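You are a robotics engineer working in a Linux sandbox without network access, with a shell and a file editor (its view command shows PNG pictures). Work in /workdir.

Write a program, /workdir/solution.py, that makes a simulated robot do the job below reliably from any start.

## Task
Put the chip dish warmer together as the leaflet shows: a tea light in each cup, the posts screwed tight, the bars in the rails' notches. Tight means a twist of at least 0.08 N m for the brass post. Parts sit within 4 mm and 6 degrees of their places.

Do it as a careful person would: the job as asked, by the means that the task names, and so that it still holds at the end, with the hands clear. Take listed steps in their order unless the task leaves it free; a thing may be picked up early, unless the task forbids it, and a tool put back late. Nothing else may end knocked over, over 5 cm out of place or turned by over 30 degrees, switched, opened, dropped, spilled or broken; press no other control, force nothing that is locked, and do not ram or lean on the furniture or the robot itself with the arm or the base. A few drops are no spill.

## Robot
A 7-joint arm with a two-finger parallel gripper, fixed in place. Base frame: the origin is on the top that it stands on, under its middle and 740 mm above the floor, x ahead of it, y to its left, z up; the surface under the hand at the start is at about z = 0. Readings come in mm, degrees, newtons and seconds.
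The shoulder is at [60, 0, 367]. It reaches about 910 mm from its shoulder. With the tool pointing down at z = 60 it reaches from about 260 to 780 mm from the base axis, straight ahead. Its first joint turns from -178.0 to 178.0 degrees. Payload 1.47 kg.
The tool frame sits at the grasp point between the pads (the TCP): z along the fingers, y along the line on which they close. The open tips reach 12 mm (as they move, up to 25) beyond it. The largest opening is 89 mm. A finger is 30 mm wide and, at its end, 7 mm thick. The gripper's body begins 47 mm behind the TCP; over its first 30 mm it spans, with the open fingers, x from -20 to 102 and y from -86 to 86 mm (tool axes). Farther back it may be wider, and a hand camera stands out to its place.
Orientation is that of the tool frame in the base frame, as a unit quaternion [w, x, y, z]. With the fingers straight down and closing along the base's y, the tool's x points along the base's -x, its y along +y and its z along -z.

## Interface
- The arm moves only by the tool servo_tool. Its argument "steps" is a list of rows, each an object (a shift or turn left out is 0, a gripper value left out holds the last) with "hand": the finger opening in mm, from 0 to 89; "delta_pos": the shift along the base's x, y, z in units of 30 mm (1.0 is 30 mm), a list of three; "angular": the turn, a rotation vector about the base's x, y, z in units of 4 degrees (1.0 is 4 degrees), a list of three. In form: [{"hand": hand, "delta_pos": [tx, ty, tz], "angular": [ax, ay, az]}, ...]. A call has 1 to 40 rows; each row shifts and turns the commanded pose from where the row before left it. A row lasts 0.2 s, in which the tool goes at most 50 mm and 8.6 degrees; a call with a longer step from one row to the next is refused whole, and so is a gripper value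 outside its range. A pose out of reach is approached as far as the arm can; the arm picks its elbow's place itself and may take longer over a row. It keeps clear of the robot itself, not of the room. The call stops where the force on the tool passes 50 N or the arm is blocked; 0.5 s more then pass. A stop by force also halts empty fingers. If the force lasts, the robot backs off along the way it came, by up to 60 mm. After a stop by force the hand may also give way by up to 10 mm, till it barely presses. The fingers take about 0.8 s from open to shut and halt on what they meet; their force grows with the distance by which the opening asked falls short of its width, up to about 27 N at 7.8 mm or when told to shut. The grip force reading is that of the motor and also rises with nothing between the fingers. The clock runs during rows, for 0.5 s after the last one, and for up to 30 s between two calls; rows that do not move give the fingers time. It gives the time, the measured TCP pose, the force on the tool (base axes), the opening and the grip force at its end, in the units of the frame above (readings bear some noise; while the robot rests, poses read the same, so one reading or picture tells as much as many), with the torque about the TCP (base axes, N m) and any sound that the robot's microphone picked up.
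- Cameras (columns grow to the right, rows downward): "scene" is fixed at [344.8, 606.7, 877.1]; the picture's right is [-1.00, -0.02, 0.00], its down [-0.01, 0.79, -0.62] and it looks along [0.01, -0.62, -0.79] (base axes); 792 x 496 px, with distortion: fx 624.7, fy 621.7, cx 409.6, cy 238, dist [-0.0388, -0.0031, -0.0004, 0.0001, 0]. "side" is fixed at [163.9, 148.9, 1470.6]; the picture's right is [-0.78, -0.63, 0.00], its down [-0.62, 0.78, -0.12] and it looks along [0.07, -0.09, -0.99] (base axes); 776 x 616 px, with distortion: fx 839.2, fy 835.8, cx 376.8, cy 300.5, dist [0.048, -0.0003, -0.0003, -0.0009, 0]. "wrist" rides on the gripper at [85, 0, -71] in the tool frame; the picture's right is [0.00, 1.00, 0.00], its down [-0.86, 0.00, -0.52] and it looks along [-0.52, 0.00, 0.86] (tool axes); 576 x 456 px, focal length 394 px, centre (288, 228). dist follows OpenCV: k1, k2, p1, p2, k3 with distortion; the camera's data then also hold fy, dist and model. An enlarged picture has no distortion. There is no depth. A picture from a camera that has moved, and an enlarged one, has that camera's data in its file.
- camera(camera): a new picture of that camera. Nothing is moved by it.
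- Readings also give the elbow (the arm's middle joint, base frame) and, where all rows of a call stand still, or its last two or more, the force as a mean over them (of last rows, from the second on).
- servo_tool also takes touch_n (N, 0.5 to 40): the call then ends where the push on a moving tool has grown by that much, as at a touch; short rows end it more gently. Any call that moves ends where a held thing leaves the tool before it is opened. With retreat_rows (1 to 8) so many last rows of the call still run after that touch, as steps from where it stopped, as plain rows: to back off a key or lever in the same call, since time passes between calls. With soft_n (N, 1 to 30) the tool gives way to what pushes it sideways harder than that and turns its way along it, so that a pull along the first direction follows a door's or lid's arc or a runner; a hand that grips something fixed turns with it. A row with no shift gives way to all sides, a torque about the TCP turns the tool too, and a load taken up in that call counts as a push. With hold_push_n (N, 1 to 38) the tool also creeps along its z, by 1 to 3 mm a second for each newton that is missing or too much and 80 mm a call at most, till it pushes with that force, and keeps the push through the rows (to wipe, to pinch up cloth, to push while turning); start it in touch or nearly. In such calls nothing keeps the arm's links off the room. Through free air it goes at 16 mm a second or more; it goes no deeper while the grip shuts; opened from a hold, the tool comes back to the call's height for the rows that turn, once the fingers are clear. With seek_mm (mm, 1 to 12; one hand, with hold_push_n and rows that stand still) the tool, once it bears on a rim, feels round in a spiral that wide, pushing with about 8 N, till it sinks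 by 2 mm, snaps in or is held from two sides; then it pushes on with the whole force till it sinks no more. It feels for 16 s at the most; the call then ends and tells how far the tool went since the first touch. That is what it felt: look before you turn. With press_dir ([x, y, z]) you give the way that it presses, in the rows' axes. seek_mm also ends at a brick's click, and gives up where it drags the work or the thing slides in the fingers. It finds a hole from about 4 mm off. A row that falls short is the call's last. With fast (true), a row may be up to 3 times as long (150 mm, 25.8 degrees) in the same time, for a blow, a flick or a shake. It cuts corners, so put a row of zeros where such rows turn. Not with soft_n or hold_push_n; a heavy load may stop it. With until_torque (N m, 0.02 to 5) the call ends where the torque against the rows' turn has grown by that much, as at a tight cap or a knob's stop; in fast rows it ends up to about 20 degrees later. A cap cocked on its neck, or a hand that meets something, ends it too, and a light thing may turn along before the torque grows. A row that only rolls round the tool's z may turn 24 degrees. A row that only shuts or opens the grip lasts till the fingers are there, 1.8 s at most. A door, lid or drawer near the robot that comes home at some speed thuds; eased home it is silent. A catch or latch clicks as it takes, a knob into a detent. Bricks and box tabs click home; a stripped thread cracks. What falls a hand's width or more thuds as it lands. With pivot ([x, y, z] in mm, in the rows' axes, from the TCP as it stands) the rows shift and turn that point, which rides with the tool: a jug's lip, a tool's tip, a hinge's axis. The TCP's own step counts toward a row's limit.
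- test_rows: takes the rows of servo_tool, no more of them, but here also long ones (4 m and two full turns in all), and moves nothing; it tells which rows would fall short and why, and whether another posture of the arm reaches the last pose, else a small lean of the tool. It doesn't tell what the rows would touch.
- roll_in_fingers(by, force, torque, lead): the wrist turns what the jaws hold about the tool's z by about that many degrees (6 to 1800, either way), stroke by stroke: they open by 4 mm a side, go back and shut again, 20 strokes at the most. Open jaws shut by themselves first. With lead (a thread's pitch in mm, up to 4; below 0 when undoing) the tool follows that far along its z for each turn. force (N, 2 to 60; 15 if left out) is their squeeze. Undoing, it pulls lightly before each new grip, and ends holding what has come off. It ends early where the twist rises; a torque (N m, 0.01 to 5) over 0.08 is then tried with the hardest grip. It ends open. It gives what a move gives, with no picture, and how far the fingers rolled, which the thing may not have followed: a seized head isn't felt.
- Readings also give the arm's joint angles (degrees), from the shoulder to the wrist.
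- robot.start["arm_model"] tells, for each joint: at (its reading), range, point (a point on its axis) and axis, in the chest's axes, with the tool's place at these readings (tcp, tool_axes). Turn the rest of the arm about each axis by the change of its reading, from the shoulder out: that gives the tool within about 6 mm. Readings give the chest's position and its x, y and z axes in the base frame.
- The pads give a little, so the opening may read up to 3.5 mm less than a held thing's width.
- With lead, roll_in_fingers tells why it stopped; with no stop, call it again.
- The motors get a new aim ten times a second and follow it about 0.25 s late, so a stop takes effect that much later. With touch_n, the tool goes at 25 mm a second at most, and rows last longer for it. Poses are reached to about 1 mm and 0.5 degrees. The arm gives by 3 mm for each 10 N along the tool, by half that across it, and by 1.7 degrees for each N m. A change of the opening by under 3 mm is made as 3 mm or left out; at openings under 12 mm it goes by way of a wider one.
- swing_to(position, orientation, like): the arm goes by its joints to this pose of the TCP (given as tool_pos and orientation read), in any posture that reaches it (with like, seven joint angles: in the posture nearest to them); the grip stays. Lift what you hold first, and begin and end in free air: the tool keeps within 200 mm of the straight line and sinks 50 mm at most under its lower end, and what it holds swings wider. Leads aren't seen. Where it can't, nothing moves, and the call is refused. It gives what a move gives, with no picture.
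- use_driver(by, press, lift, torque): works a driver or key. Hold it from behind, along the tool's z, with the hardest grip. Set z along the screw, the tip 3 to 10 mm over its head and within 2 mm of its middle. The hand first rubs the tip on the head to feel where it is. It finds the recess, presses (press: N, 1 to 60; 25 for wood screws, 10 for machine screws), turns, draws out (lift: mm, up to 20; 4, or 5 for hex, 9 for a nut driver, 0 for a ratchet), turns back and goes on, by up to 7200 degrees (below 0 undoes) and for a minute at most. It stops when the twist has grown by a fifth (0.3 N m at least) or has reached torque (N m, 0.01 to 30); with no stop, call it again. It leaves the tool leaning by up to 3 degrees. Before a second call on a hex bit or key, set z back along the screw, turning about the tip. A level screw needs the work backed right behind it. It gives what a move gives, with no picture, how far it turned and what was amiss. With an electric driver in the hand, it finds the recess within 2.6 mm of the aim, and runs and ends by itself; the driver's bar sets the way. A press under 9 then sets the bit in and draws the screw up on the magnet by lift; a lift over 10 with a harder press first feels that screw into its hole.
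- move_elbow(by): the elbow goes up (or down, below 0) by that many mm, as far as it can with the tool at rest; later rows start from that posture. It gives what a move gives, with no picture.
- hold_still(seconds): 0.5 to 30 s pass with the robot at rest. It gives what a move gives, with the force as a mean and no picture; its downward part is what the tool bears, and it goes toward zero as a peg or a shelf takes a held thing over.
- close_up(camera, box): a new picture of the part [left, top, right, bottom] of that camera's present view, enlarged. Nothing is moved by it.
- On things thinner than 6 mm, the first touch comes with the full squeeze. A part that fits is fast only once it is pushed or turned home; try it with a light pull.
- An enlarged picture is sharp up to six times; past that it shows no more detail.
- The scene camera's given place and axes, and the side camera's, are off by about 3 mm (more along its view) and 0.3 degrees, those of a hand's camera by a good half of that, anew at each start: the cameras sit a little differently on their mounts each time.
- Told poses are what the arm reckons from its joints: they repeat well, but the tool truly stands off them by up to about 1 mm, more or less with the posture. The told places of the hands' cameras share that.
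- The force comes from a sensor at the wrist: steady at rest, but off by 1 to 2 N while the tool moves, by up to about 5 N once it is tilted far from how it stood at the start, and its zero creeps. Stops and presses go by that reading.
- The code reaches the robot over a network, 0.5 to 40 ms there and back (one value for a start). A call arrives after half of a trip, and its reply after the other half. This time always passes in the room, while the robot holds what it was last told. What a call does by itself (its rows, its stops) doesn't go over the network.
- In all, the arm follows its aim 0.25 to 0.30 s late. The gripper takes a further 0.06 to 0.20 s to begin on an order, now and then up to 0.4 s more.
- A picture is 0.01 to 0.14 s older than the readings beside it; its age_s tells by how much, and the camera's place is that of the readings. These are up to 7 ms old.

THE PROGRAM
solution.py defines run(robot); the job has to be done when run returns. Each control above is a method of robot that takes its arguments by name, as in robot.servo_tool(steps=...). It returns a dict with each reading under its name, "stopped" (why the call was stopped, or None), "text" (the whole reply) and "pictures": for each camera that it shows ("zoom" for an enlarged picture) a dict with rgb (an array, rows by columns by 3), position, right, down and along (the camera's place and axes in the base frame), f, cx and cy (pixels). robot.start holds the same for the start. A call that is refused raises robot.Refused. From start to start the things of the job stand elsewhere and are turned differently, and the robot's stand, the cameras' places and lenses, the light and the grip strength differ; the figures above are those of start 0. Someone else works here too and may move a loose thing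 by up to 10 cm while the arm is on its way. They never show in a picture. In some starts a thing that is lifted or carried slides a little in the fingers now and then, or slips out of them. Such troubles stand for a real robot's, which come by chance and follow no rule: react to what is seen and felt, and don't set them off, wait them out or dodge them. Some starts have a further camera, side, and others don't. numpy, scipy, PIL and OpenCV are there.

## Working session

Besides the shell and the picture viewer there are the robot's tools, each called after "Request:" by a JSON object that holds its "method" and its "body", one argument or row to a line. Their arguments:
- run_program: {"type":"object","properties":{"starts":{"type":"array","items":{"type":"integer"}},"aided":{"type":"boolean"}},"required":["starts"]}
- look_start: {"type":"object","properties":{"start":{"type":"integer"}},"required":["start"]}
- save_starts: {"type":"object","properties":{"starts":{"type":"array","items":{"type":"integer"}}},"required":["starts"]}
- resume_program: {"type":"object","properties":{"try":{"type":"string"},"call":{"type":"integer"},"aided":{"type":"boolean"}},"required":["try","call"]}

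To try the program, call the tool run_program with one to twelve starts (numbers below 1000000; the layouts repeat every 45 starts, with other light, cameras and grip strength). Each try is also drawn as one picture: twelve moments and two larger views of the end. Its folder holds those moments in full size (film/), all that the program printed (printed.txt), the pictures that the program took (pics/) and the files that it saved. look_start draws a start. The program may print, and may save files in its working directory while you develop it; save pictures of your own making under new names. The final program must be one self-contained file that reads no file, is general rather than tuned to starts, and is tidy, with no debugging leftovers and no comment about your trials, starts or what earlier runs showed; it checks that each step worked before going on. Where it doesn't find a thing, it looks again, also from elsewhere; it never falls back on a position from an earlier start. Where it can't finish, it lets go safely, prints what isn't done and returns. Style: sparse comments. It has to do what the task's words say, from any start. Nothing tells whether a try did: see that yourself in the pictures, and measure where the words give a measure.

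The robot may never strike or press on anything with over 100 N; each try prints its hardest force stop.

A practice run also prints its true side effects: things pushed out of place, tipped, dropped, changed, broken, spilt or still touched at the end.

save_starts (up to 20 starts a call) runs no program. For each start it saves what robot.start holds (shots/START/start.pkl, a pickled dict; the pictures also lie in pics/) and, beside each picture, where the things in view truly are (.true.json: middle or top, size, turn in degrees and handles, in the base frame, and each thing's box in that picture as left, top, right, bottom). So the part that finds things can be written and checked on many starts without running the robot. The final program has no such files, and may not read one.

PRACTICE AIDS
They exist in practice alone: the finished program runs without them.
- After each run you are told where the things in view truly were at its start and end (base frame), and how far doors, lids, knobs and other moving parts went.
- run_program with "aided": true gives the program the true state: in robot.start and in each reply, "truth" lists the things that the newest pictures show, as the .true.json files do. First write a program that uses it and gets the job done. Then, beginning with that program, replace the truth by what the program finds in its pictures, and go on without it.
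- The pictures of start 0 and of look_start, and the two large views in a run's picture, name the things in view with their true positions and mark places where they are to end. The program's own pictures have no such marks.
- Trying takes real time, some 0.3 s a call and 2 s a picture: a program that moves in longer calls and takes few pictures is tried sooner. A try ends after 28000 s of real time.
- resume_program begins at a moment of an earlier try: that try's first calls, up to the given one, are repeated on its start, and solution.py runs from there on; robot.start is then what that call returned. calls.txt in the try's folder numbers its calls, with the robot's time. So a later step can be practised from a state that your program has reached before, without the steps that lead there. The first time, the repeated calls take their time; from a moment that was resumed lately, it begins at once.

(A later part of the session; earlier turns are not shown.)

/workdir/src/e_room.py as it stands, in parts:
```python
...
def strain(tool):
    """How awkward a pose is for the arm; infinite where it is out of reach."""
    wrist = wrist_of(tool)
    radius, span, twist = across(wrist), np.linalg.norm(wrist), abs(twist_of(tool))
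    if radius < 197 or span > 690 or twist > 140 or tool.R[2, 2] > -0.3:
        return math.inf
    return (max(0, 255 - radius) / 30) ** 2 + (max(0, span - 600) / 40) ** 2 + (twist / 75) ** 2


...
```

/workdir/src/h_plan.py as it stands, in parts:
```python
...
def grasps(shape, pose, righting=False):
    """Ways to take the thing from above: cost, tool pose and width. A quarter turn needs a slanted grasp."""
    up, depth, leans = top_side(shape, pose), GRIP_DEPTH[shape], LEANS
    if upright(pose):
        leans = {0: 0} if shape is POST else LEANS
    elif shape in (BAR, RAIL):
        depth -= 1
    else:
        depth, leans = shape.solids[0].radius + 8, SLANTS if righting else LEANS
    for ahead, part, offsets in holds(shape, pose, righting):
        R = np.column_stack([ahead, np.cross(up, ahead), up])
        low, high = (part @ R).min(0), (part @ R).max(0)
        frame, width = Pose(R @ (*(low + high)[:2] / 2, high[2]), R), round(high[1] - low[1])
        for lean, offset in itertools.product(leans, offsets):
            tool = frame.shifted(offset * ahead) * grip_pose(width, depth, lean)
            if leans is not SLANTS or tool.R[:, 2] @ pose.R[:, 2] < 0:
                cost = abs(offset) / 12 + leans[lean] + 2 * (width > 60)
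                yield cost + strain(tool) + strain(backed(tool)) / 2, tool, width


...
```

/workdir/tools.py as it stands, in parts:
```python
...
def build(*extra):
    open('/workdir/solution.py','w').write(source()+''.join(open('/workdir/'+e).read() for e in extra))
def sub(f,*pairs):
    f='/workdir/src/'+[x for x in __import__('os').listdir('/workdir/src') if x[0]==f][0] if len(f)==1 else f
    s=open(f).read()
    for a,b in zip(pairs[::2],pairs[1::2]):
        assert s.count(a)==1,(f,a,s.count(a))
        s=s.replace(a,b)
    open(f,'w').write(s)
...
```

```bash
cd /workdir && python3 - <<'E'
from tools import *
sub('h',"cost = abs(offset) / 12 + leans[lean] + 2 * (width > 60)","cost = abs(offset) / 12 + leans[lean] + 7 * (width > 60)")
sub('e',"span > 690","span > 710")
E
(python3 mock.py $(seq 0 2 44) > /tmp/m0.txt 2>&1 &  python3 mock.py $(seq 1 2 44) > /tmp/m1.txt 2>&1; wait; cat /tmp/m0.txt /tmp/m1.txt | sort -n | cut -c1-200)
```

```text
0 ok 16 13s rows 263s picks 25 unwinds 0 
1 ok 16 14s rows 266s picks 25 unwinds 0 
2 ok 16 9s rows 246s picks 23 unwinds 0 
3 ok 16 10s rows 248s picks 23 unwinds 0 
4 ok 16 9s rows 259s picks 24 unwinds 0 
5 ok 16 9s rows 234s picks 22 unwinds 0 
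6 ok 16 12s rows 256s picks 24 unwinds 0 
7 ok 16 14s rows 256s picks 24 unwinds 0 
8 ok 16 14s rows 262s picks 23 unwinds 0 
9 ok 16 12s rows 256s picks 24 unwinds 0 
10 ok 16 15s rows 270s picks 25 unwinds 0 
11 ok 16 13s rows 247s picks 23 unwinds 0 
12 ok 16 15s rows 268s picks 24 unwinds 0 
13 ok 16 14s rows 257s picks 24 unwinds 0 
14 ok 16 12s rows 243s picks 23 unwinds 0 
15 ok 16 16s rows 278s picks 26 unwinds 0 
16 ok 16 16s rows 245s picks 22 unwinds 0 
17 ok 16 16s rows 248s picks 23 unwinds 0 
18 ok 16 14s rows 267s picks 25 unwinds 0 
19 ok 16 14s rows 261s picks 24 unwinds 0 
20 ok 16 20s rows 269s picks 25 unwinds 0 
21 ok 16 13s rows 234s picks 22 unwinds 0 
22 ok 16 15s rows 254s picks 24 unwinds 0 
23 ok 16 18s rows 270s picks 24 unwinds 0 
24 ok 16 13s rows 245s picks 23 unwinds 0 
25 ok 16 11s rows 248s picks 21 unwinds 0 
26 ok 16 14s rows 264s picks 25 unwinds 0 
27 ok 16 15s rows 269s picks 25 unwinds 0 
28 ok 16 16s rows 273s picks 25 unwinds 0 
29 ok 16 13s rows 244s picks 23 unwinds 0 
30 ok 16 13s rows 258s picks 24 unwinds 0 
31 ok 16 13s rows 259s picks 24 unwinds 0 
32 ok 16 13s rows 258s picks 24 unwinds 0 
33 ok 16 13s rows 256s picks 23 unwinds 0 
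34 ok 16 11s rows 249s picks 23 unwinds 0 
35 ok 16 12s rows 250s picks 23 unwinds 0 
36 ok 16 11s rows 269s picks 25 unwinds 0 
37 ok 16 13s rows 276s picks 25 unwinds 0 
38 ok 16 15s rows 277s picks 25 unwinds 0 
39 ok 16 15s rows 266s picks 25 unwinds 0 
40 ok 16 11s rows 246s picks 23 unwinds 0 
41 ok 16 11s rows 247s picks 23 unwinds 0 
42 ok 16 11s rows 259s picks 24 unwinds 0 
43 ok 16 13s rows 264s picks 25 unwinds 0 
44 ok 16 11s rows 262s picks 24 unwinds 0 
```

```bash
cd /workdir && ls runs/039_start70 | grep -v '^o\|^view\|^state' ; ls runs/039_start70/film
```

```text
calls.txt
film
film.png
pics
printed.txt
solution.py
00_0s.png
01_42s.png
02_67s.png
03_104s.png
04_135s.png
05_170s.png
06_215s.png
07_271s.png
08_345s.png
09_485s.png
10_603s.png
11_737s.png
```

```bash
cd /workdir && python3 -c "
from tools import *; build('dev_hook.py')"
```

```text
(no output)
```

Request:
{"method": "run_program", "body": {
  "starts": [115,66,65,72,94,73],
  "aided": true
}}

```text
start 115: the program ran to its end; ended at 715 s after 362 calls; force stops 0; side effects: none; picture: runs/040_start115/film.png
truly, at the start (base frame, mm): candle cup middle [661.0, -383.0, 17.0], turned 115.0 degrees; tea light middle [678.0, -232.0, 20.0], turned 154.0 degrees; candle cup middle [499.0, -273.0, 17.0], turned -4.0 degrees; tea light middle [597.0, -240.0, 20.0], turned -104.0 degrees; candle cup middle [241.0, -386.0, 17.0], turned -155.0 degrees; tea light middle [673.0, -317.0, 20.0], turned 1.0 degrees; notched rail middle [60.0, -387.0, 18.0], turned -177.0 degrees; notched rail middle [50.0, -323.0, 18.0], turned 180.0 degrees; grid bar middle [135.0, -205.0, 18.0], turned 180.0 degrees; grid bar middle [79.0, -205.0, 18.0], turned 180.0 degrees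; grid bar middle [23.0, -205.0, 18.0], turned 180.0 degrees; grid bar middle [-33.0, -205.0, 18.0], turned 180.0 degrees; brass post middle [750.0, -135.0, 14.0], turned -52.0 degrees; brass post middle [485.0, -184.0, 21.0], turned 91.0 degrees; brass post middle [614.0, -91.0, 11.0], turned 51.0 degrees; brass post middle [509.0, -127.0, 21.0], turned -144.0 degrees
truly, at the end (base frame, mm): candle cup middle [319.0, -249.0, 31.0], turned 100.0 degrees; tea light middle [319.0, -249.0, 38.0], turned 125.0 degrees; candle cup middle [260.0, -249.0, 31.0], turned -20.0 degrees; tea light middle [260.0, -248.0, 38.0], turned -135.0 degrees; candle cup middle [379.0, -249.0, 31.0], turned -131.0 degrees; tea light middle [379.0, -249.0, 38.0], turned -16.0 degrees; notched rail middle [319.0, -194.0, 82.0], turned 180.0 degrees; notched rail middle [319.0, -305.0, 82.0], turned 180.0 degrees; grid bar middle [394.0, -249.0, 90.0], turned 180.0 degrees; grid bar middle [293.0, -248.0, 90.0], turned 180.0 degrees; grid bar middle [345.0, -249.0, 90.0], turned 180.0 degrees; grid bar middle [245.0, -249.0, 90.0], turned 180.0 degrees; brass post middle [212.0, -193.0, 57.0], turned -168.0 degrees; brass post middle [428.0, -194.0, 57.0], turned -91.0 degrees; brass post middle [211.0, -305.0, 57.0], turned 49.0 degrees; brass post middle [427.0, -306.0, 57.0], turned 134.0 degrees
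[-1.2  0.4 -0.6] tilt 0/0
-- #309 t=632 insert
  #311 refit bar e[-0.3  0.5 -0.2] tilt 0/0 s0.46 f0.99
  #313 picked bar at [  79. -205.   18.] lean -10 twist -5 w 9.9 Fz -1.6
  #315 load bar shift [ 0.   0.  -0.1] [ 0.  -0.3  0. ] e[-0.5  0.2 -0.1] tilt 1/0 w 9.9 s0.50 f0.98
  #315 plate [0.7 1.1 0. ] -0.06 s0.65 f0.98
  #320 above 1.4 F [ 0.2  1.3 -1.8] J [  44.  -57. -100.  143.  -64.   59.   84.]
  #322 seated bar True 0.36 [0.4 1.1 1. ] [-0.1 -0.3  0.1] e[ 1.2 -0.3 -0.9] tilt 0/0
-- #322 t=653 insert
  #324 refit bar e[-0.2  0.5 -0.3] tilt 0/0 s0.45 f0.98
  #326 picked bar at [  23. -204.   18.] lean -10 twist 10 w 9.9 Fz -2.0
  #328 load bar shift [0.3 0.  2.6] [-0.  -0.5  0. ] e[-0.6  0.8  0.4] tilt 1/0 w 9.9 s0.43 f0.99
  #328 plate [0.5 0.1 0. ] -0.17 s0.65 f0.98
  #331 above 1.6 F [ 0.1  1.3 -1.8] J [  58.  -49. -105.  138.  -56.   52.   85.]
  #333 seated bar True 0.36 [0.1 0.1 1. ] [-0.1 -0.4  0.3] e[-0.3  0.5 -0.9] tilt 0/0
-- #333 t=672 insert
  #335 refit bar e[-0.   0.5 -0.3] tilt 0/0 s0.41 f0.99
  #338 picked bar at [ -33. -205.   18.] lean -10 twist 24 w 9.9 Fz -2.0
  #339 RESYNC [-0.  -2.  -0.9] [-0.2 -0.2 -0.2] [ 27. -50. -90. 150. -55.  58.  74.]
  #341 load bar shift [-0.   0.1 -0.1] [ 0.  -0.2  0.1] e[ 0.4 -0.1 -0.2] tilt 0/0 w 9.9 s0.38 f0.99
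  #341 plate [ 0.1 -0.6 -0. ] 0.07 s0.69 f0.96
  #344 above 1.2 F [ 0.3  1.1 -1.7] J [ 32. -50. -98. 149. -61.  54.  76.]
  #346 seated bar True 0.36 [-0.6 -0.   0.8] [-0.1 -0.4  0.1] e[-0.3  0.7 -0.9] tilt 0/0
-- #346 t=692 insert
  #348 refit bar e[-0.4  0.5  0.2] tilt 0/0 s0.63 f0.95
  #350 picked bar at [ 135. -204.   18.] lean -20 twist -19 w 9.9 Fz -2.0
  #352 load bar shift [ 0.1 -0.  -0. ] [-0.  -0.1 -0. ] e[0.5 0.6 0.3] tilt 1/0 w 9.9 s0.51 f0.99
  #352 plate [-0.   0.7  0. ] 0.08 s0.71 f0.98
  #357 above 1.5 F [ 0.5  1.3 -1.8] J [  69.  -57. -110.  122.  -46.   60.   78.]
  #359 seated bar True 0.42 [0.1 0.4 0.9] [-0.1 -0.3 -0.1] e[ 0.7  0.2 -0.9] tilt 0/0
-- #359 t=711 insert
  #361 plate [-0.4 -2.8 -0.1] 0.27 s0.66 f0.99
  #361 seated bar True 0.50 [1.8 0.6 0.3] [ 1.  -0.6 -0.5] e[-0.7 -1.9 -1. ] tilt 0/0
  #361 seated bar True 0.39 [ 1.8 -0.1  0.5] [-0.  -1.  -0.2] e[-0.7 -2.1 -1. ] tilt 0/0
  #361 seated bar True 0.41 [1.4 0.1 0.5] [ 0.1 -0.7 -0.3] e[ 0.3 -2.2 -1. ] tilt 0/0
  #361 seated bar True 0.46 [2.6 1.5 0.3] [ 0.2 -1.5 -0.7] e[ 1.3 -3.  -1. ] tilt 0/0
All assembled.
{'camera': [75.0, 0.0, 84.0], 'servo_tool': [279.0, 705.0, 1099.0], 'move_elbow': [8.0, 10.0, 12.0]} cpu 50

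start 66: the program ran to its end; ended at 721 s after 365 calls; force stops 0; side effects: none; picture: runs/040_start66/film.png
truly, at the start (base frame, mm): candle cup middle [566.0, 117.0, 17.0], turned -43.0 degrees; tea light middle [540.0, 213.0, 15.0], turned 170.0 degrees; candle cup middle [527.0, 25.0, 17.0], turned -135.0 degrees; tea light middle [389.0, 95.0, 20.0], turned -91.0 degrees; candle cup middle [493.0, -40.0, 17.0], turned -29.0 degrees; tea light middle [431.0, 43.0, 20.0], turned -95.0 degrees; notched rail middle [121.0, -459.0, 18.0], turned -120.0 degrees; notched rail middle [122.0, -334.0, 18.0], turned -135.0 degrees; grid bar middle [99.0, -191.0, 18.0], turned -135.0 degrees; grid bar middle [59.0, -231.0, 18.0], turned -135.0 degrees; grid bar middle [20.0, -270.0, 18.0], turned -135.0 degrees; grid bar middle [-46.0, -357.0, 17.0], turned -118.0 degrees; brass post middle [426.0, 237.0, 21.0], turned -171.0 degrees; brass post middle [424.0, 170.0, 43.0], turned -135.0 degrees; brass post middle [368.0, 212.0, 17.0], turned 168.0 degrees; brass post middle [322.0, 191.0, 11.0], turned 108.0 degrees
truly, at the end (base frame, mm): candle cup middle [323.0, -57.0, 31.0], turned -39.0 degrees; tea light middle [321.0, -56.0, 38.0], turned 128.0 degrees; candle cup middle [272.0, -165.0, 31.0], turned -175.0 degrees; tea light middle [272.0, -164.0, 38.0], turned -146.0 degrees; candle cup middle [298.0, -112.0, 31.0], turned -2.0 degrees; tea light middle [297.0, -111.0, 38.0], turned -139.0 degrees; notched rail middle [348.0, -134.0, 82.0], turned -116.0 degrees; notched rail middle [247.0, -86.0, 82.0], turned -115.0 degrees; grid bar middle [329.0, -42.0, 90.0], turned -116.0 degrees; grid bar middle [308.0, -88.0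, 90.0], turned -116.0 degrees; grid bar middle [286.0, -133.0, 90.0], turned -116.0 degrees; grid bar middle [266.0, -178.0, 90.0], turned -116.0 degrees; brass post middle [294.0, 11.0, 57.0], turned 171.0 degrees; brass post middle [395.0, -38.0, 57.0], turned -175.0 degrees; brass post middle [301.0, -232.0, 57.0], turned -55.0 degrees; brass post middle [200.0, -184.0, 57.0], turned 71.0 degrees
0 s0.52 f0.95
  #322 picked bar at [  20. -269.   18.] lean -0 twist 53 w 9.9 Fz -1.9
  #324 load bar shift [0.4 0.1 0. ] [ 0. -0.  0.] e[-0.4  1.  -0.3] tilt 0/0 w 9.9 s0.25 f1.00
  #324 plate [-1.9 -0.4 -0.1] -0.14 s0.46 f0.98
  #328 above 1.1 F [ 0.3  0.2 -2. ] J [ 41. -46. -90. 164. -75.  47.  45.]
  #330 seated bar True 0.27 [ 0.4 -1.  -0. ] [ 0.1  0.  -0.3] e[-0.9  0.2 -0.7] tilt 0/0
-- #330 t=663 insert
  #332 refit bar e[-0.3  1.1 -0.1] tilt 0/0 s0.54 f0.97
  #334 picked bar at [  60. -229.   18.] lean -10 twist 45 w 9.9 Fz -2.0
  #336 load bar shift [0.  0.2 0.1] [ 0.  -0.1  0.1] e[-1.4  0.1 -0.1] tilt 0/0 w 9.9 s0.41 f0.98
  #336 plate [-0.7 -0.1  0. ] -0.02 s0.69 f0.98
  #339 above 8.6 F [ 0.3  0.1 -2. ] J [ 57. -22. -85. 160. -36.  40.  32.]
  #340 servo_tool stopped: stopped in row 3: it sank and bears again, or is held from two sides; the commanded pose is now the measured o [-0.1, 0.2, -1.7]
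  #342 seated bar True 0.25 [ 0.2 -0.4  0.5] [0.2 0.1 0.4] e[-1.4 -0.5 -0.7] tilt 0/0
-- #342 t=683 insert
  #344 refit bar e[ 0.7  1.7 -1.2] tilt 18/18 s0.57 f0.94
  #346 picked bar at [ -46. -357.   15.] lean 4 twist 76 w 9.9 Fz -2.4
  #348 load bar shift [-0.  -0.  -0.1] [-0.   0.1  0. ] e[-1.2  1.4 -1.1] tilt 0/1 w 9.9 s0.33 f1.00
  #348 plate [ 1.5 -0.6  0. ] 0.12 s0.47 f0.98
  #350 above 0.5 F [ 0.1  0.3 -1.6] J [ 29. -20. -83. 166. -52.  25.  20.]
  #352 seated bar True 0.30 [-1.1 -0.7  0.6] [ 0.4 -1.3 -0.2] e[-1.4  0.4 -0.6] tilt 0/0
-- #352 t=700 insert
  #354 refit bar e[-0.3  1.6 -0.3] tilt 0/0 s0.55 f0.98
  #356 picked bar at [  99. -189.   18.] lean -20 twist 33 w 9.9 Fz -1.9
  #358 load bar shift [0.3 0.1 0.1] [ 0.  -0.1  0. ] e[-1.   0.5 -0.8] tilt 0/0 w 9.9 s0.43 f0.99
  #358 plate [-0.9  1.2  0. ] -0.07 s0.71 f0.96
  #360 above 1.1 F [ 0.   0.  -1.7] J [ 56.  12. -66. 152.  22.  45.  -4.]
  #362 seated bar True 0.32 [ 0.7 -0.3  0.5] [ 0.1 -0.4 -0.2] e[-1.  -0.6 -0.7] tilt 0/0
-- #362 t=717 insert
  #364 plate [-0.2 -0.2 -0.2] -0.11 s0.45 f0.97
  #364 seated bar True 0.32 [ 0. -0.  0.] [-0.2 -0.5  0.2] e[-1.5  0.  -0.8] tilt 0/0
  #364 seated bar True 0.36 [ 1.1 -0.8 -0.4] [1.5 0.3 0.3] e[-2.9 -0.1 -0.8] tilt 0/0
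  #364 seated bar True 0.32 [ 0.4 -0.3  0.7] [ 0.5  0.  -0.2] e[-1.2 -0.  -0.8] tilt 0/0
  #364 seated bar True 0.41 [ 0.9 -0.8  0.1] [-1.5 -0.4 -0.1] e[-0.8 -0.9 -0.8] tilt 0/0
All assembled.
{'camera': [70.0, 0.0, 77.0], 'servo_tool': [282.0, 700.0, 1075.0], 'move_elbow': [12.0, 17.0, 21.0], 'swing_to': [1.0, 3.0, 3.0]} cpu 53

start 65: the program ran to its end; ended at 823 s after 458 calls; force stops 0; side effects: none; picture: runs/040_start65/film.png
truly, at the start (base frame, mm): candle cup middle [415.0, 570.0, 17.0], turned -97.0 degrees; tea light middle [282.0, 567.0, 20.0], turned 153.0 degrees; candle cup middle [355.0, 490.0, 17.0], turned -90.0 degrees; tea light middle [235.0, 472.0, 20.0], turned -137.0 degrees; candle cup middle [380.0, 241.0, 17.0], turned 61.0 degrees; tea light middle [270.0, 410.0, 20.0], turned -90.0 degrees; notched rail middle [387.0, -50.0, 18.0], turned -90.0 degrees; notched rail middle [323.0, -50.0, 18.0], turned -90.0 degrees; grid bar middle [205.0, 35.0, 18.0], turned -90.0 degrees; grid bar middle [205.0, -21.0, 18.0], turned -90.0 degrees; grid bar middle [205.0, -77.0, 18.0], turned -90.0 degrees; grid bar middle [205.0, -192.0, 15.0], turned 80.0 degrees; brass post middle [175.0, 643.0, 12.0], turned 18.0 degrees; brass post middle [90.0, 403.0, 11.0], turned 164.0 degrees; brass post middle [107.0, 442.0, 16.0], turned -141.0 degrees; brass post middle [152.0, 508.0, 21.0], turned -175.0 degrees
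truly, at the end (base frame, mm): candle cup middle [240.0, 301.0, 31.0], turned -90.0 degrees; tea light middle [260.0, 244.0, 38.0], turned 145.0 degrees; candle cup middle [261.0, 245.0, 31.0], turned -71.0 degrees; tea light middle [281.0, 188.0, 38.0], turned -174.0 degrees; candle cup middle [281.0, 188.0, 31.0], turned 66.0 degrees; tea light middle [241.0, 300.0, 38.0], turned -114.0 degrees; notched rail middle [208.0, 225.0, 82.0], turned 111.0 degrees; notched rail middle [313.0, 264.0, 82.0], turned 110.0 degrees; grid bar middle [235.0, 315.0, 90.0], turned -69.0 degrees; grid bar middle [286.0, 174.0, 90.0], turned -70.0 degrees; grid bar middle [252.0, 268.0, 90.0], turned -69.0 degrees; grid bar middle [270.0, 221.0, 90.0], turned 111.0 degrees; brass post middle [171.0, 327.0, 57.0], turned -34.0 degrees; brass post middle [352.0, 164.0, 57.0], turned 37.0 degrees; brass post middle [247.0, 125.0, 57.0], turned -117.0 degrees; brass post middle [276.0, 366.0, 57.0], turned 104.0 degrees
0 w 88.8 Fz -0.9
  #441 NO WAY bar at [444.  87.   9.] lean 10 twist -0 w 88.8 Fz -0.9
  #441 NO WAY bar at [444.  87.   9.] lean 10 twist -0 w 88.8 Fz -0.9
  #441 NO WAY bar at [444.  87.   9.] lean 10 twist -0 w 88.8 Fz -0.9
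Trying again: the bar can't be brought to its place.
  #445 plate [-0.1  0.9  0. ] -0.02 s0.41 f0.94
  stock [('bar', 444, 87, 9)]
-- #445 t=801 recover
  #445 NO WAY bar at [444.  87.   9.] lean 15 twist -0 w 88.8 Fz -0.4
  #445 NO WAY bar at [444.  87.   9.] lean 15 twist -0 w 88.8 Fz -0.4
  #445 NO WAY bar at [444.  87.   9.] lean 15 twist -0 w 88.8 Fz -0.4
  #445 NO WAY bar at [444.  87.   9.] lean 15 twist -0 w 88.8 Fz -0.4
  #445 NO WAY bar at [444.  87.   9.] lean 15 twist -0 w 88.8 Fz -0.4
  #445 NO WAY bar at [444.  87.   9.] lean 15 twist -0 w 88.8 Fz -0.4
  #445 NO WAY bar at [444.  87.   9.] lean 15 twist -0 w 88.8 Fz -0.4
Trying again: the bar can't be brought to its place.
  #449 plate [ 0.1 -0.6  0. ] -0.05 s0.41 f0.95
  stock [('bar', 444, 87, 9)]
-- #449 t=807 recover
  #449 NO WAY bar at [444.  87.   9.] lean 15 twist -1 w 88.8 Fz -1.0
  #449 NO WAY bar at [444.  87.   9.] lean 15 twist -1 w 88.8 Fz -1.0
  #449 NO WAY bar at [444.  87.   9.] lean 15 twist -1 w 88.8 Fz -1.0
  #449 NO WAY bar at [444.  87.   9.] lean 15 twist -1 w 88.8 Fz -1.0
  #449 NO WAY bar at [444.  87.   9.] lean 15 twist -1 w 88.8 Fz -1.0
  #449 NO WAY bar at [444.  87.   9.] lean 15 twist -1 w 88.8 Fz -1.0
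  #449 NO WAY bar at [444.  87.   9.] lean 15 twist -1 w 88.8 Fz -1.0
Trying again: the bar can't be brought to its place.
  #453 plate [-0.2  0.7  0. ] 0.02 s0.41 f0.94
  stock [('bar', 444, 87, 9)]
-- #453 t=814 recover
  #453 NO WAY bar at [444.  87.   9.] lean 15 twist -0 w 88.8 Fz -0.6
  #453 NO WAY bar at [444.  87.   9.] lean 15 twist -0 w 88.8 Fz -0.6
  #453 NO WAY bar at [444.  87.   9.] lean 15 twist -0 w 88.8 Fz -0.6
  #453 NO WAY bar at [444.  87.   9.] lean 15 twist -0 w 88.8 Fz -0.6
  #453 NO WAY bar at [444.  87.   9.] lean 15 twist -0 w 88.8 Fz -0.6
  #453 NO WAY bar at [444.  87.   9.] lean 15 twist -0 w 88.8 Fz -0.6
  #453 NO WAY bar at [444.  87.   9.] lean 15 twist -0 w 88.8 Fz -0.6
Trying again: the bar can't be brought to its place.
  #457 plate [ 0.1 -0.4 -0.1] 0.05 s0.46 f0.96
  stock [('bar', 444, 87, 9)]
-- #457 t=821 recover
Stopping: too many setbacks.
Not installed: 3 x bar
{'camera': [92.0, 0.0, 107.0], 'servo_tool': [340.0, 786.0, 1203.0], 'move_elbow': [23.0, 28.0, 34.0], 'swing_to': [3.0, 10.0, 10.0]} cpu 81

start 72: the program ran to its end; ended at 667 s after 315 calls; force stops 0; side effects: none; picture: runs/040_start72/film.png
truly, at the start (base frame, mm): candle cup middle [609.0, 134.0, 16.0], turned -60.0 degrees; tea light middle [514.0, 185.0, 20.0], turned 29.0 degrees; candle cup middle [564.0, -8.0, 17.0], turned 157.0 degrees; tea light middle [501.0, 43.0, 20.0], turned 137.0 degrees; candle cup middle [347.0, -213.0, 17.0], turned 136.0 degrees; tea light middle [395.0, 22.0, 20.0], turned -41.0 degrees; notched rail middle [169.0, -358.0, 18.0], turned -137.0 degrees; notched rail middle [122.0, -334.0, 18.0], turned -135.0 degrees; grid bar middle [99.0, -191.0, 18.0], turned -135.0 degrees; grid bar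 middle [59.0, -231.0, 18.0], turned -135.0 degrees; grid bar middle [-78.0, -332.0, 15.0], turned -122.0 degrees; grid bar middle [-20.0, -310.0, 18.0], turned -135.0 degrees; brass post middle [485.0, 237.0, 21.0], turned 137.0 degrees; brass post middle [324.0, 266.0, 11.0], turned 100.0 degrees; brass post middle [307.0, 166.0, 15.0], turned 78.0 degrees; brass post middle [355.0, 99.0, 21.0], turned -173.0 degrees
truly, at the end (base frame, mm): candle cup middle [321.0, -58.0, 31.0], turned -73.0 degrees; tea light middle [295.0, -111.0, 38.0], turned -27.0 degrees; candle cup middle [271.0, -165.0, 31.0], turned 117.0 degrees; tea light middle [270.0, -165.0, 38.0], turned 96.0 degrees; candle cup middle [296.0, -112.0, 31.0], turned 63.0 degrees; tea light middle [320.0, -58.0, 38.0], turned -67.0 degrees; notched rail middle [169.0, -359.0, 18.0], turned -137.0 degrees; notched rail middle [122.0, -335.0, 18.0], turned -135.0 degrees; grid bar middle [99.0, -191.0, 18.0], turned -135.0 degrees; grid bar middle [60.0, -231.0, 18.0], turned -135.0 degrees; grid bar middle [-78.0, -333.0, 15.0], turned -122.0 degrees; grid bar middle [-20.0, -310.0, 18.0], turned -135.0 degrees; brass post middle [393.0, -39.0, 57.0], turned 18.0 degrees; brass post middle [293.0, 10.0, 57.0], turned 37.0 degrees; brass post middle [380.0, -229.0, 11.0], turned -45.0 degrees; brass post middle [299.0, -233.0, 57.0], turned 67.0 degrees
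380. -230.   11.] lean 10 twist 1 w 88.8 Fz -0.3
  #302 NO WAY post at [ 380. -230.   11.] lean 10 twist 1 w 88.8 Fz -0.3
  #302 NO WAY post at [ 380. -230.   11.] lean 10 twist 1 w 88.8 Fz -0.3
  #302 NO WAY post at [ 380. -230.   11.] lean 10 twist 1 w 88.8 Fz -0.3
  #302 NO WAY post at [ 380. -230.   11.] lean 10 twist 1 w 88.8 Fz -0.3
  #302 NO WAY post at [ 380. -230.   11.] lean 10 twist 1 w 88.8 Fz -0.3
Trying again: the post can't be brought to its place.
  #306 plate [ 0.   0.1 -0.1] 0.09 s0.46 f0.99
  stock [('rai', 169, -358, 18), ('rai', 122, -334, 17), ('bar', -20, -309, 18), ('bar', 59, -230, 18), ('bar', 99, -191, 18), ('bar', -79, -332, 15), ('pos', 380, -230, 11)]
-- #306 t=644 recover
  #306 NO WAY post at [ 380. -230.   11.] lean 10 twist 1 w 88.8 Fz 0.0
  #306 NO WAY post at [ 380. -230.   11.] lean 10 twist 1 w 88.8 Fz 0.0
  #306 NO WAY post at [ 380. -230.   11.] lean 10 twist 1 w 88.8 Fz 0.0
  #306 NO WAY post at [ 380. -230.   11.] lean 10 twist 1 w 88.8 Fz 0.0
  #306 NO WAY post at [ 380. -230.   11.] lean 10 twist 1 w 88.8 Fz 0.0
  #306 NO WAY post at [ 380. -230.   11.] lean 10 twist 1 w 88.8 Fz 0.0
  #306 NO WAY post at [ 380. -230.   11.] lean 10 twist 1 w 88.8 Fz 0.0
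Trying again: the post can't be brought to its place.
  #310 plate [0.2 0.8 0. ] -0.07 s0.44 f0.99
  stock [('rai', 169, -358, 18), ('rai', 122, -334, 17), ('bar', -20, -309, 18), ('bar', 59, -230, 18), ('bar', 99, -191, 18), ('bar', -79, -332, 15), ('pos', 380, -229, 11)]
-- #310 t=655 recover
  #310 NO WAY post at [ 380. -229.   11.] lean 10 twist 0 w 88.8 Fz -0.1
  #310 NO WAY post at [ 380. -229.   11.] lean 10 twist 0 w 88.8 Fz -0.1
  #310 NO WAY post at [ 380. -229.   11.] lean 10 twist 0 w 88.8 Fz -0.1
  #310 NO WAY post at [ 380. -229.   11.] lean 10 twist 0 w 88.8 Fz -0.1
  #310 NO WAY post at [ 380. -229.   11.] lean 10 twist 0 w 88.8 Fz -0.1
  #310 NO WAY post at [ 380. -229.   11.] lean 10 twist 0 w 88.8 Fz -0.1
  #310 NO WAY post at [ 380. -229.   11.] lean 10 twist 0 w 88.8 Fz -0.1
Trying again: the post can't be brought to its place.
  #314 plate [-0.2 -0.2 -0. ] 0.02 s0.45 f0.99
  stock [('rai', 169, -358, 18), ('rai', 122, -334, 17), ('bar', -20, -309, 18), ('bar', 59, -230, 18), ('bar', 99, -191, 18), ('bar', -79, -332, 15), ('pos', 380, -229, 11)]
-- #314 t=665 recover
Stopping: too many setbacks.
Not installed: 1 x post, 2 x rail, 4 x bar
{'camera': [72.0, 0.0, 81.0], 'servo_tool': [239.0, 660.0, 966.0], 'move_elbow': [4.0, 7.0, 11.0]} cpu 101

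start 94: the program ran to its end; ended at 771 s after 376 calls; force stops 0; side effects: none; picture: runs/040_start94/film.png
truly, at the start (base frame, mm): candle cup middle [629.0, 49.0, 17.0], turned 104.0 degrees; tea light middle [566.0, -18.0, 20.0], turned 54.0 degrees; candle cup middle [508.0, 39.0, 17.0], turned -63.0 degrees; tea light middle [554.0, 175.0, 20.0], turned -18.0 degrees; candle cup middle [496.0, -64.0, 17.0], turned 130.0 degrees; tea light middle [549.0, 90.0, 20.0], turned 142.0 degrees; notched rail middle [95.0, -437.0, 18.0], turned -132.0 degrees; notched rail middle [122.0, -334.0, 18.0], turned -135.0 degrees; grid bar middle [99.0, -191.0, 18.0], turned -135.0 degrees; grid bar middle [59.0, -231.0, 18.0], turned -135.0 degrees; grid bar middle [20.0, -270.0, 18.0], turned -135.0 degrees; grid bar middle [-20.0, -310.0, 18.0], turned -135.0 degrees; brass post middle [365.0, 251.0, 11.0], turned 14.0 degrees; brass post middle [385.0, 164.0, 21.0], turned -152.0 degrees; brass post middle [296.0, 178.0, 11.0], turned 56.0 degrees; brass post middle [341.0, 200.0, 11.0], turned 148.0 degrees
truly, at the end (base frame, mm): candle cup middle [303.0, -110.0, 31.0], turned 107.0 degrees; tea light middle [332.0, -57.0, 38.0], turned 71.0 degrees; candle cup middle [275.0, -162.0, 31.0], turned -112.0 degrees; tea light middle [276.0, -161.0, 38.0], turned -76.0 degrees; candle cup middle [333.0, -57.0, 31.0], turned 147.0 degrees; tea light middle [303.0, -110.0, 38.0], turned 99.0 degrees; notched rail middle [354.0, -137.0, 82.0], turned -119.0 degrees; notched rail middle [256.0, -84.0, 82.0], turned 61.0 degrees; grid bar middle [341.0, -45.0, 90.0], turned -118.0 degrees; grid bar middle [268.0, -176.0, 90.0],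 turned -119.0 degrees; grid bar middle [293.0, -132.0, 90.0], turned -119.0 degrees; grid bar middle [317.0, -88.0, 90.0], turned -119.0 degrees; brass post middle [307.0, 12.0, 57.0], turned 80.0 degrees; brass post middle [406.0, -42.0, 57.0], turned -30.0 degrees; brass post middle [301.0, -231.0, 57.0], turned 54.0 degrees; brass post middle [203.0, -177.0, 57.0], turned 151.0 degrees
322 seated rail True 0.44 [ 0.2 -0.1  1.6] [-0.3 -1.2  0.1] e[ 1.2  1.5 -0.1] tilt 0/0
-- #322 t=689 insert
  #324 refit bar e[ 0.6 -0.5 -0.4] tilt 0/0 s0.52 f0.96
  #326 picked bar at [  21. -270.   18.] lean -0 twist 53 w 9.9 Fz -1.7
  #328 load bar shift [ 0.  -0.1 -0. ] [-0.  0. -0.] e[ 0.2  0.2 -1. ] tilt 0/0 w 9.9 s0.26 f1.00
  #328 plate [ 0.1  0.5 -0. ] 0.06 s0.46 f0.98
  #332 above -0.1 F [-0.6 -0.1 -1.1] J [ 43. -76. -92. 162. -87.  76.  54.]
  #334 seated bar True 0.33 [-0.5  0.4  0.2] [ 0.1 -0.1 -0. ] e[ 0.8  0.8 -0.4] tilt 0/0
-- #334 t=709 insert
  #336 refit bar e[ 0.   0.1 -0.4] tilt 0/0 s0.54 f0.96
  #338 picked bar at [ -19. -310.   18.] lean 0 twist 59 w 9.9 Fz -1.7
  #340 load bar shift [ 0.3 -0.   0. ] [ 0.  0. -0.] e[ 0.8  0.3 -0.7] tilt 0/1 w 9.9 s0.26 f1.00
  #340 plate [-0.  -0.3 -0. ] -0.04 s0.48 f0.98
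  #345 above 0.6 F [-0.3  0.  -1.8] J [ 55. -64. -92. 162. -83.  65.  63.]
  #347 seated bar True 0.32 [-0.2  0.2  0.5] [ 0.  -0.1 -0.1] e[ 0.2  0.5 -0.4] tilt 0/0
-- #347 t=729 insert
  #349 refit bar e[ 0.5 -0.  -0.2] tilt 0/0 s0.57 f0.95
  #351 picked bar at [  60. -231.   18.] lean -10 twist 45 w 9.9 Fz -1.7
  #353 load bar shift [-0.2  0.   0.1] [-0.  -0.1  0. ] e[0.6 0.5 0. ] tilt 0/0 w 9.9 s0.33 f0.99
  #353 plate [0.1 0.2 0. ] 0.02 s0.68 f0.98
  #358 above 0.5 F [-0.1  0.3 -1.5] J [ 44. -66. -92. 153. -74.  75.  42.]
  #360 seated bar True 0.26 [-0.5  0.7  0.3] [-0.  -0.1 -0.2] e[ 0.7  1.2 -0.4] tilt 0/0
-- #360 t=748 insert
  #362 refit bar e[ 0.8  0.2 -0.2] tilt 0/0 s0.62 f0.97
  #364 picked bar at [ 100. -191.   18.] lean -20 twist 33 w 9.9 Fz -2.0
  #366 load bar shift [ 0.2 -0.1  0.1] [-0.  -0.1 -0. ] e[ 0.6  0.9 -0.6] tilt 0/0 w 9.9 s0.47 f0.99
  #366 plate [-0.6  0.2  0. ] 0.06 s0.70 f0.97
  #371 above 1.0 F [-0.4  0.2 -1.2] J [ 80. -58. -98. 145. -56.  68.  58.]
  #373 seated bar True 0.36 [-1.1  0.5 -0.2] [ 0.2 -0.2  0.5] e[-0.4  1.1 -0.5] tilt 0/0
-- #373 t=767 insert
  #375 plate [-0.3  0.3 -0.2] -0.09 s0.45 f0.97
  #375 seated bar True 0.31 [-1.  -0.1  0.2] [-0.2 -0.5 -0.1] e[-0.9  0.2 -0.7] tilt 0/0
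  #375 seated bar True 0.37 [ 0.3  0.7 -0.2] [ 1.2 -0.2 -0.2] e[-0.2  0.6 -0.6] tilt 0/0
  #375 seated bar True 0.34 [-0.7 -0.1  0.4] [-0.  -0.3 -0.2] e[-1.1  0.4 -0.6] tilt 0/0
  #375 seated bar True 0.39 [-0.1 -0.2 -0.5] [-1.3  0.3  0.3] e[-0.7  0.9 -0.7] tilt 0/0
All assembled.
{'camera': [71.0, 0.0, 85.0], 'servo_tool': [293.0, 751.0, 1223.0], 'move_elbow': [11.0, 16.0, 21.0], 'swing_to': [1.0, 4.0, 4.0]} cpu 51

start 73: the program ran to its end; ended at 796 s after 418 calls; force stops 0; side effects: none; picture: runs/040_start73/film.png
truly, at the start (base frame, mm): candle cup middle [606.0, 118.0, 17.0], turned -160.0 degrees; tea light middle [589.0, 29.0, 20.0], turned -121.0 degrees; candle cup middle [650.0, 59.0, 17.0], turned -49.0 degrees; tea light middle [436.0, 90.0, 20.0], turned 112.0 degrees; candle cup middle [598.0, -70.0, 7.0], turned -51.0 degrees; tea light middle [356.0, 57.0, 20.0], turned 54.0 degrees; notched rail middle [82.0, -453.0, 18.0], turned 50.0 degrees; notched rail middle [122.0, -334.0, 18.0], turned -135.0 degrees; grid bar middle [99.0, -191.0, 18.0], turned -135.0 degrees; grid bar middle [59.0, -231.0, 18.0], turned -135.0 degrees; grid bar middle [20.0, -270.0, 18.0], turned -135.0 degrees; grid bar middle [-20.0, -310.0, 18.0], turned -135.0 degrees; brass post middle [427.0, 275.0, 18.0], turned 179.0 degrees; brass post middle [402.0, 187.0, 21.0], turned -98.0 degrees; brass post middle [347.0, 226.0, 11.0], turned 147.0 degrees; brass post middle [328.0, 182.0, 11.0], turned 124.0 degrees
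truly, at the end (base frame, mm): candle cup middle [296.0, -109.0, 31.0], turned -141.0 degrees; tea light middle [270.0, -161.0, 38.0], turned -162.0 degrees; candle cup middle [271.0, -162.0, 31.0], turned -89.0 degrees; tea light middle [323.0, -54.0, 38.0], turned 117.0 degrees; candle cup middle [323.0, -54.0, 31.0], turned -77.0 degrees; tea light middle [296.0, -109.0, 38.0], turned 14.0 degrees; notched rail middle [348.0, -133.0, 82.0], turned 64.0 degrees; notched rail middle [247.0, -83.0, 82.0], turned -116.0 degrees; grid bar middle [330.0, -41.0, 90.0], turned -116.0 degrees; grid bar middle [265.0, -175.0, 90.0], turned -116.0 degrees; grid bar middle [286.0, -130.0, 90.0], turned -115.0 degrees; grid bar middle [308.0, -85.0, 90.0], turned -116.0 degrees; brass post middle [293.0, 14.0, 57.0], turned -161.0 degrees; brass post middle [394.0, -35.0, 57.0], turned 138.0 degrees; brass post middle [300.0, -230.0, 57.0], turned 13.0 degrees; brass post middle [199.0, -181.0, 57.0], turned 64.0 degrees
-- #366 t=717 insert
  #368 refit bar e[ 0.1  0.1 -0.1] tilt 0/0 s0.56 f0.95
  #370 picked bar at [  20. -270.   18.] lean -0 twist 54 w 10.0 Fz -1.4
  #372 load bar shift [ 0.2 -0.   0. ] [ 0. -0. -0.] e[0.1 0.1 0.6] tilt 0/0 w 10.0 s0.26 f1.00
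  #372 plate [-1.   1.7  0.1] 0.18 s0.47 f0.98
  #376 above 0.6 F [-0.1  0.6 -1.2] J [ 79.  64. -89. 164.  84.  65. -58.]
  #378 seated bar True 0.30 [-1.6  0.5  0. ] [-0.1  0.6  0. ] e[-0.4  1.8 -0.4] tilt 0/0
-- #378 t=736 insert
  #380 refit bar e[ 0.4  0.5 -0.3] tilt 0/0 s0.58 f0.96
  #382 picked bar at [ -20. -310.   18.] lean 0 twist 59 w 10.0 Fz -1.2
  #384 load bar shift [ 0.5  0.2 -0. ] [0. 0. 0.] e[-0.4 -0.2  0.2] tilt 0/0 w 10.0 s0.28 f1.00
  #384 plate [ 0.3 -0.5 -0. ] -0.22 s0.50 f0.97
  #388 above 0.6 F [ 0.2  0.1 -0.9] J [ 90.  74. -88. 164.  87.  74. -47.]
  #390 seated bar True 0.34 [-0.4  0.   0.1] [ 0.2 -0.4  0. ] e[-0.1  0.9 -0.4] tilt 0/0
-- #390 t=755 insert
  #392 refit bar e[ 0.5  1.1 -0. ] tilt 0/0 s0.57 f0.97
  #395 picked bar at [  60. -230.   18.] lean -10 twist 44 w 10.0 Fz -1.7
  #397 load bar shift [0.4 0.3 0. ] [ 0.  -0.1  0. ] e[ 0.5 -0.  -0.5] tilt 0/0 w 10.0 s0.26 f0.99
  #397 plate [-0.4  0.1  0. ] 0.13 s0.70 f0.97
  #400 above 1.1 F [-0.1 -0.1 -1.3] J [ 60.  69. -87. 154.  73.  74. -64.]
  #402 seated bar True 0.28 [-0.8 -0.6  0.4] [-0.2 -0.4 -0.4] e[-0.9  0.6 -0.4] tilt 0/0
-- #402 t=773 insert
  #404 refit bar e[ 0.4  0.5 -0.3] tilt 0/0 s0.59 f0.97
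  #408 picked bar at [  99. -190.   18.] lean -20 twist 33 w 10.0 Fz -1.5
  #409 RESYNC [-1.7  1.3 -0.1] [0.3 0.  0.1] [ 79.  72. -93. 145.  65.  93. -38.]
  #411 load bar shift [-0.   0.   0.1] [ 0.  -0.1 -0. ] e[-0.2 -0.  -0.7] tilt 0/0 w 10.0 s0.44 f0.99
  #411 plate [-0.4  0.3  0. ] -0.07 s0.72 f0.97
  #413 above 0.7 F [ 0.1  0.7 -1.1] J [ 77.  73. -87. 145.  70.  90. -39.]
  #415 seated bar True 0.35 [-0.6 -0.1  0.4] [-0.1 -0.4  0. ] e[-0.9  1.3 -0.4] tilt 0/0
-- #415 t=793 insert
  #417 plate [ 0.9  0.3 -0.1] 0.15 s0.46 f0.97
  #417 seated bar True 0.31 [-0.7 -0.1  0.4] [-0.5 -0.5 -0.2] e[-0.7  1.3 -0.5] tilt 0/0
  #417 seated bar True 0.37 [ 0.7 -0.1 -0.5] [ 0.9  0.5 -0.1] e[-1.   1.2 -0.5] tilt 0/0
  #417 seated bar True 0.36 [-0.9  0.4 -0. ] [ 0.7 -0.5  0.1] e[-0.3  1.2 -0.5] tilt 0/0
  #417 seated bar True 0.40 [-1.4  0.2  0.1] [-1.1 -0.7  0.2] e[-1.   2.3 -0.5] tilt 0/0
All assembled.
{'camera': [82.0, 0.0, 94.0], 'servo_tool': [322.0, 774.0, 1186.0], 'move_elbow': [12.0, 16.0, 18.0], 'swing_to': [2.0, 7.0, 10.0]} cpu 64
```

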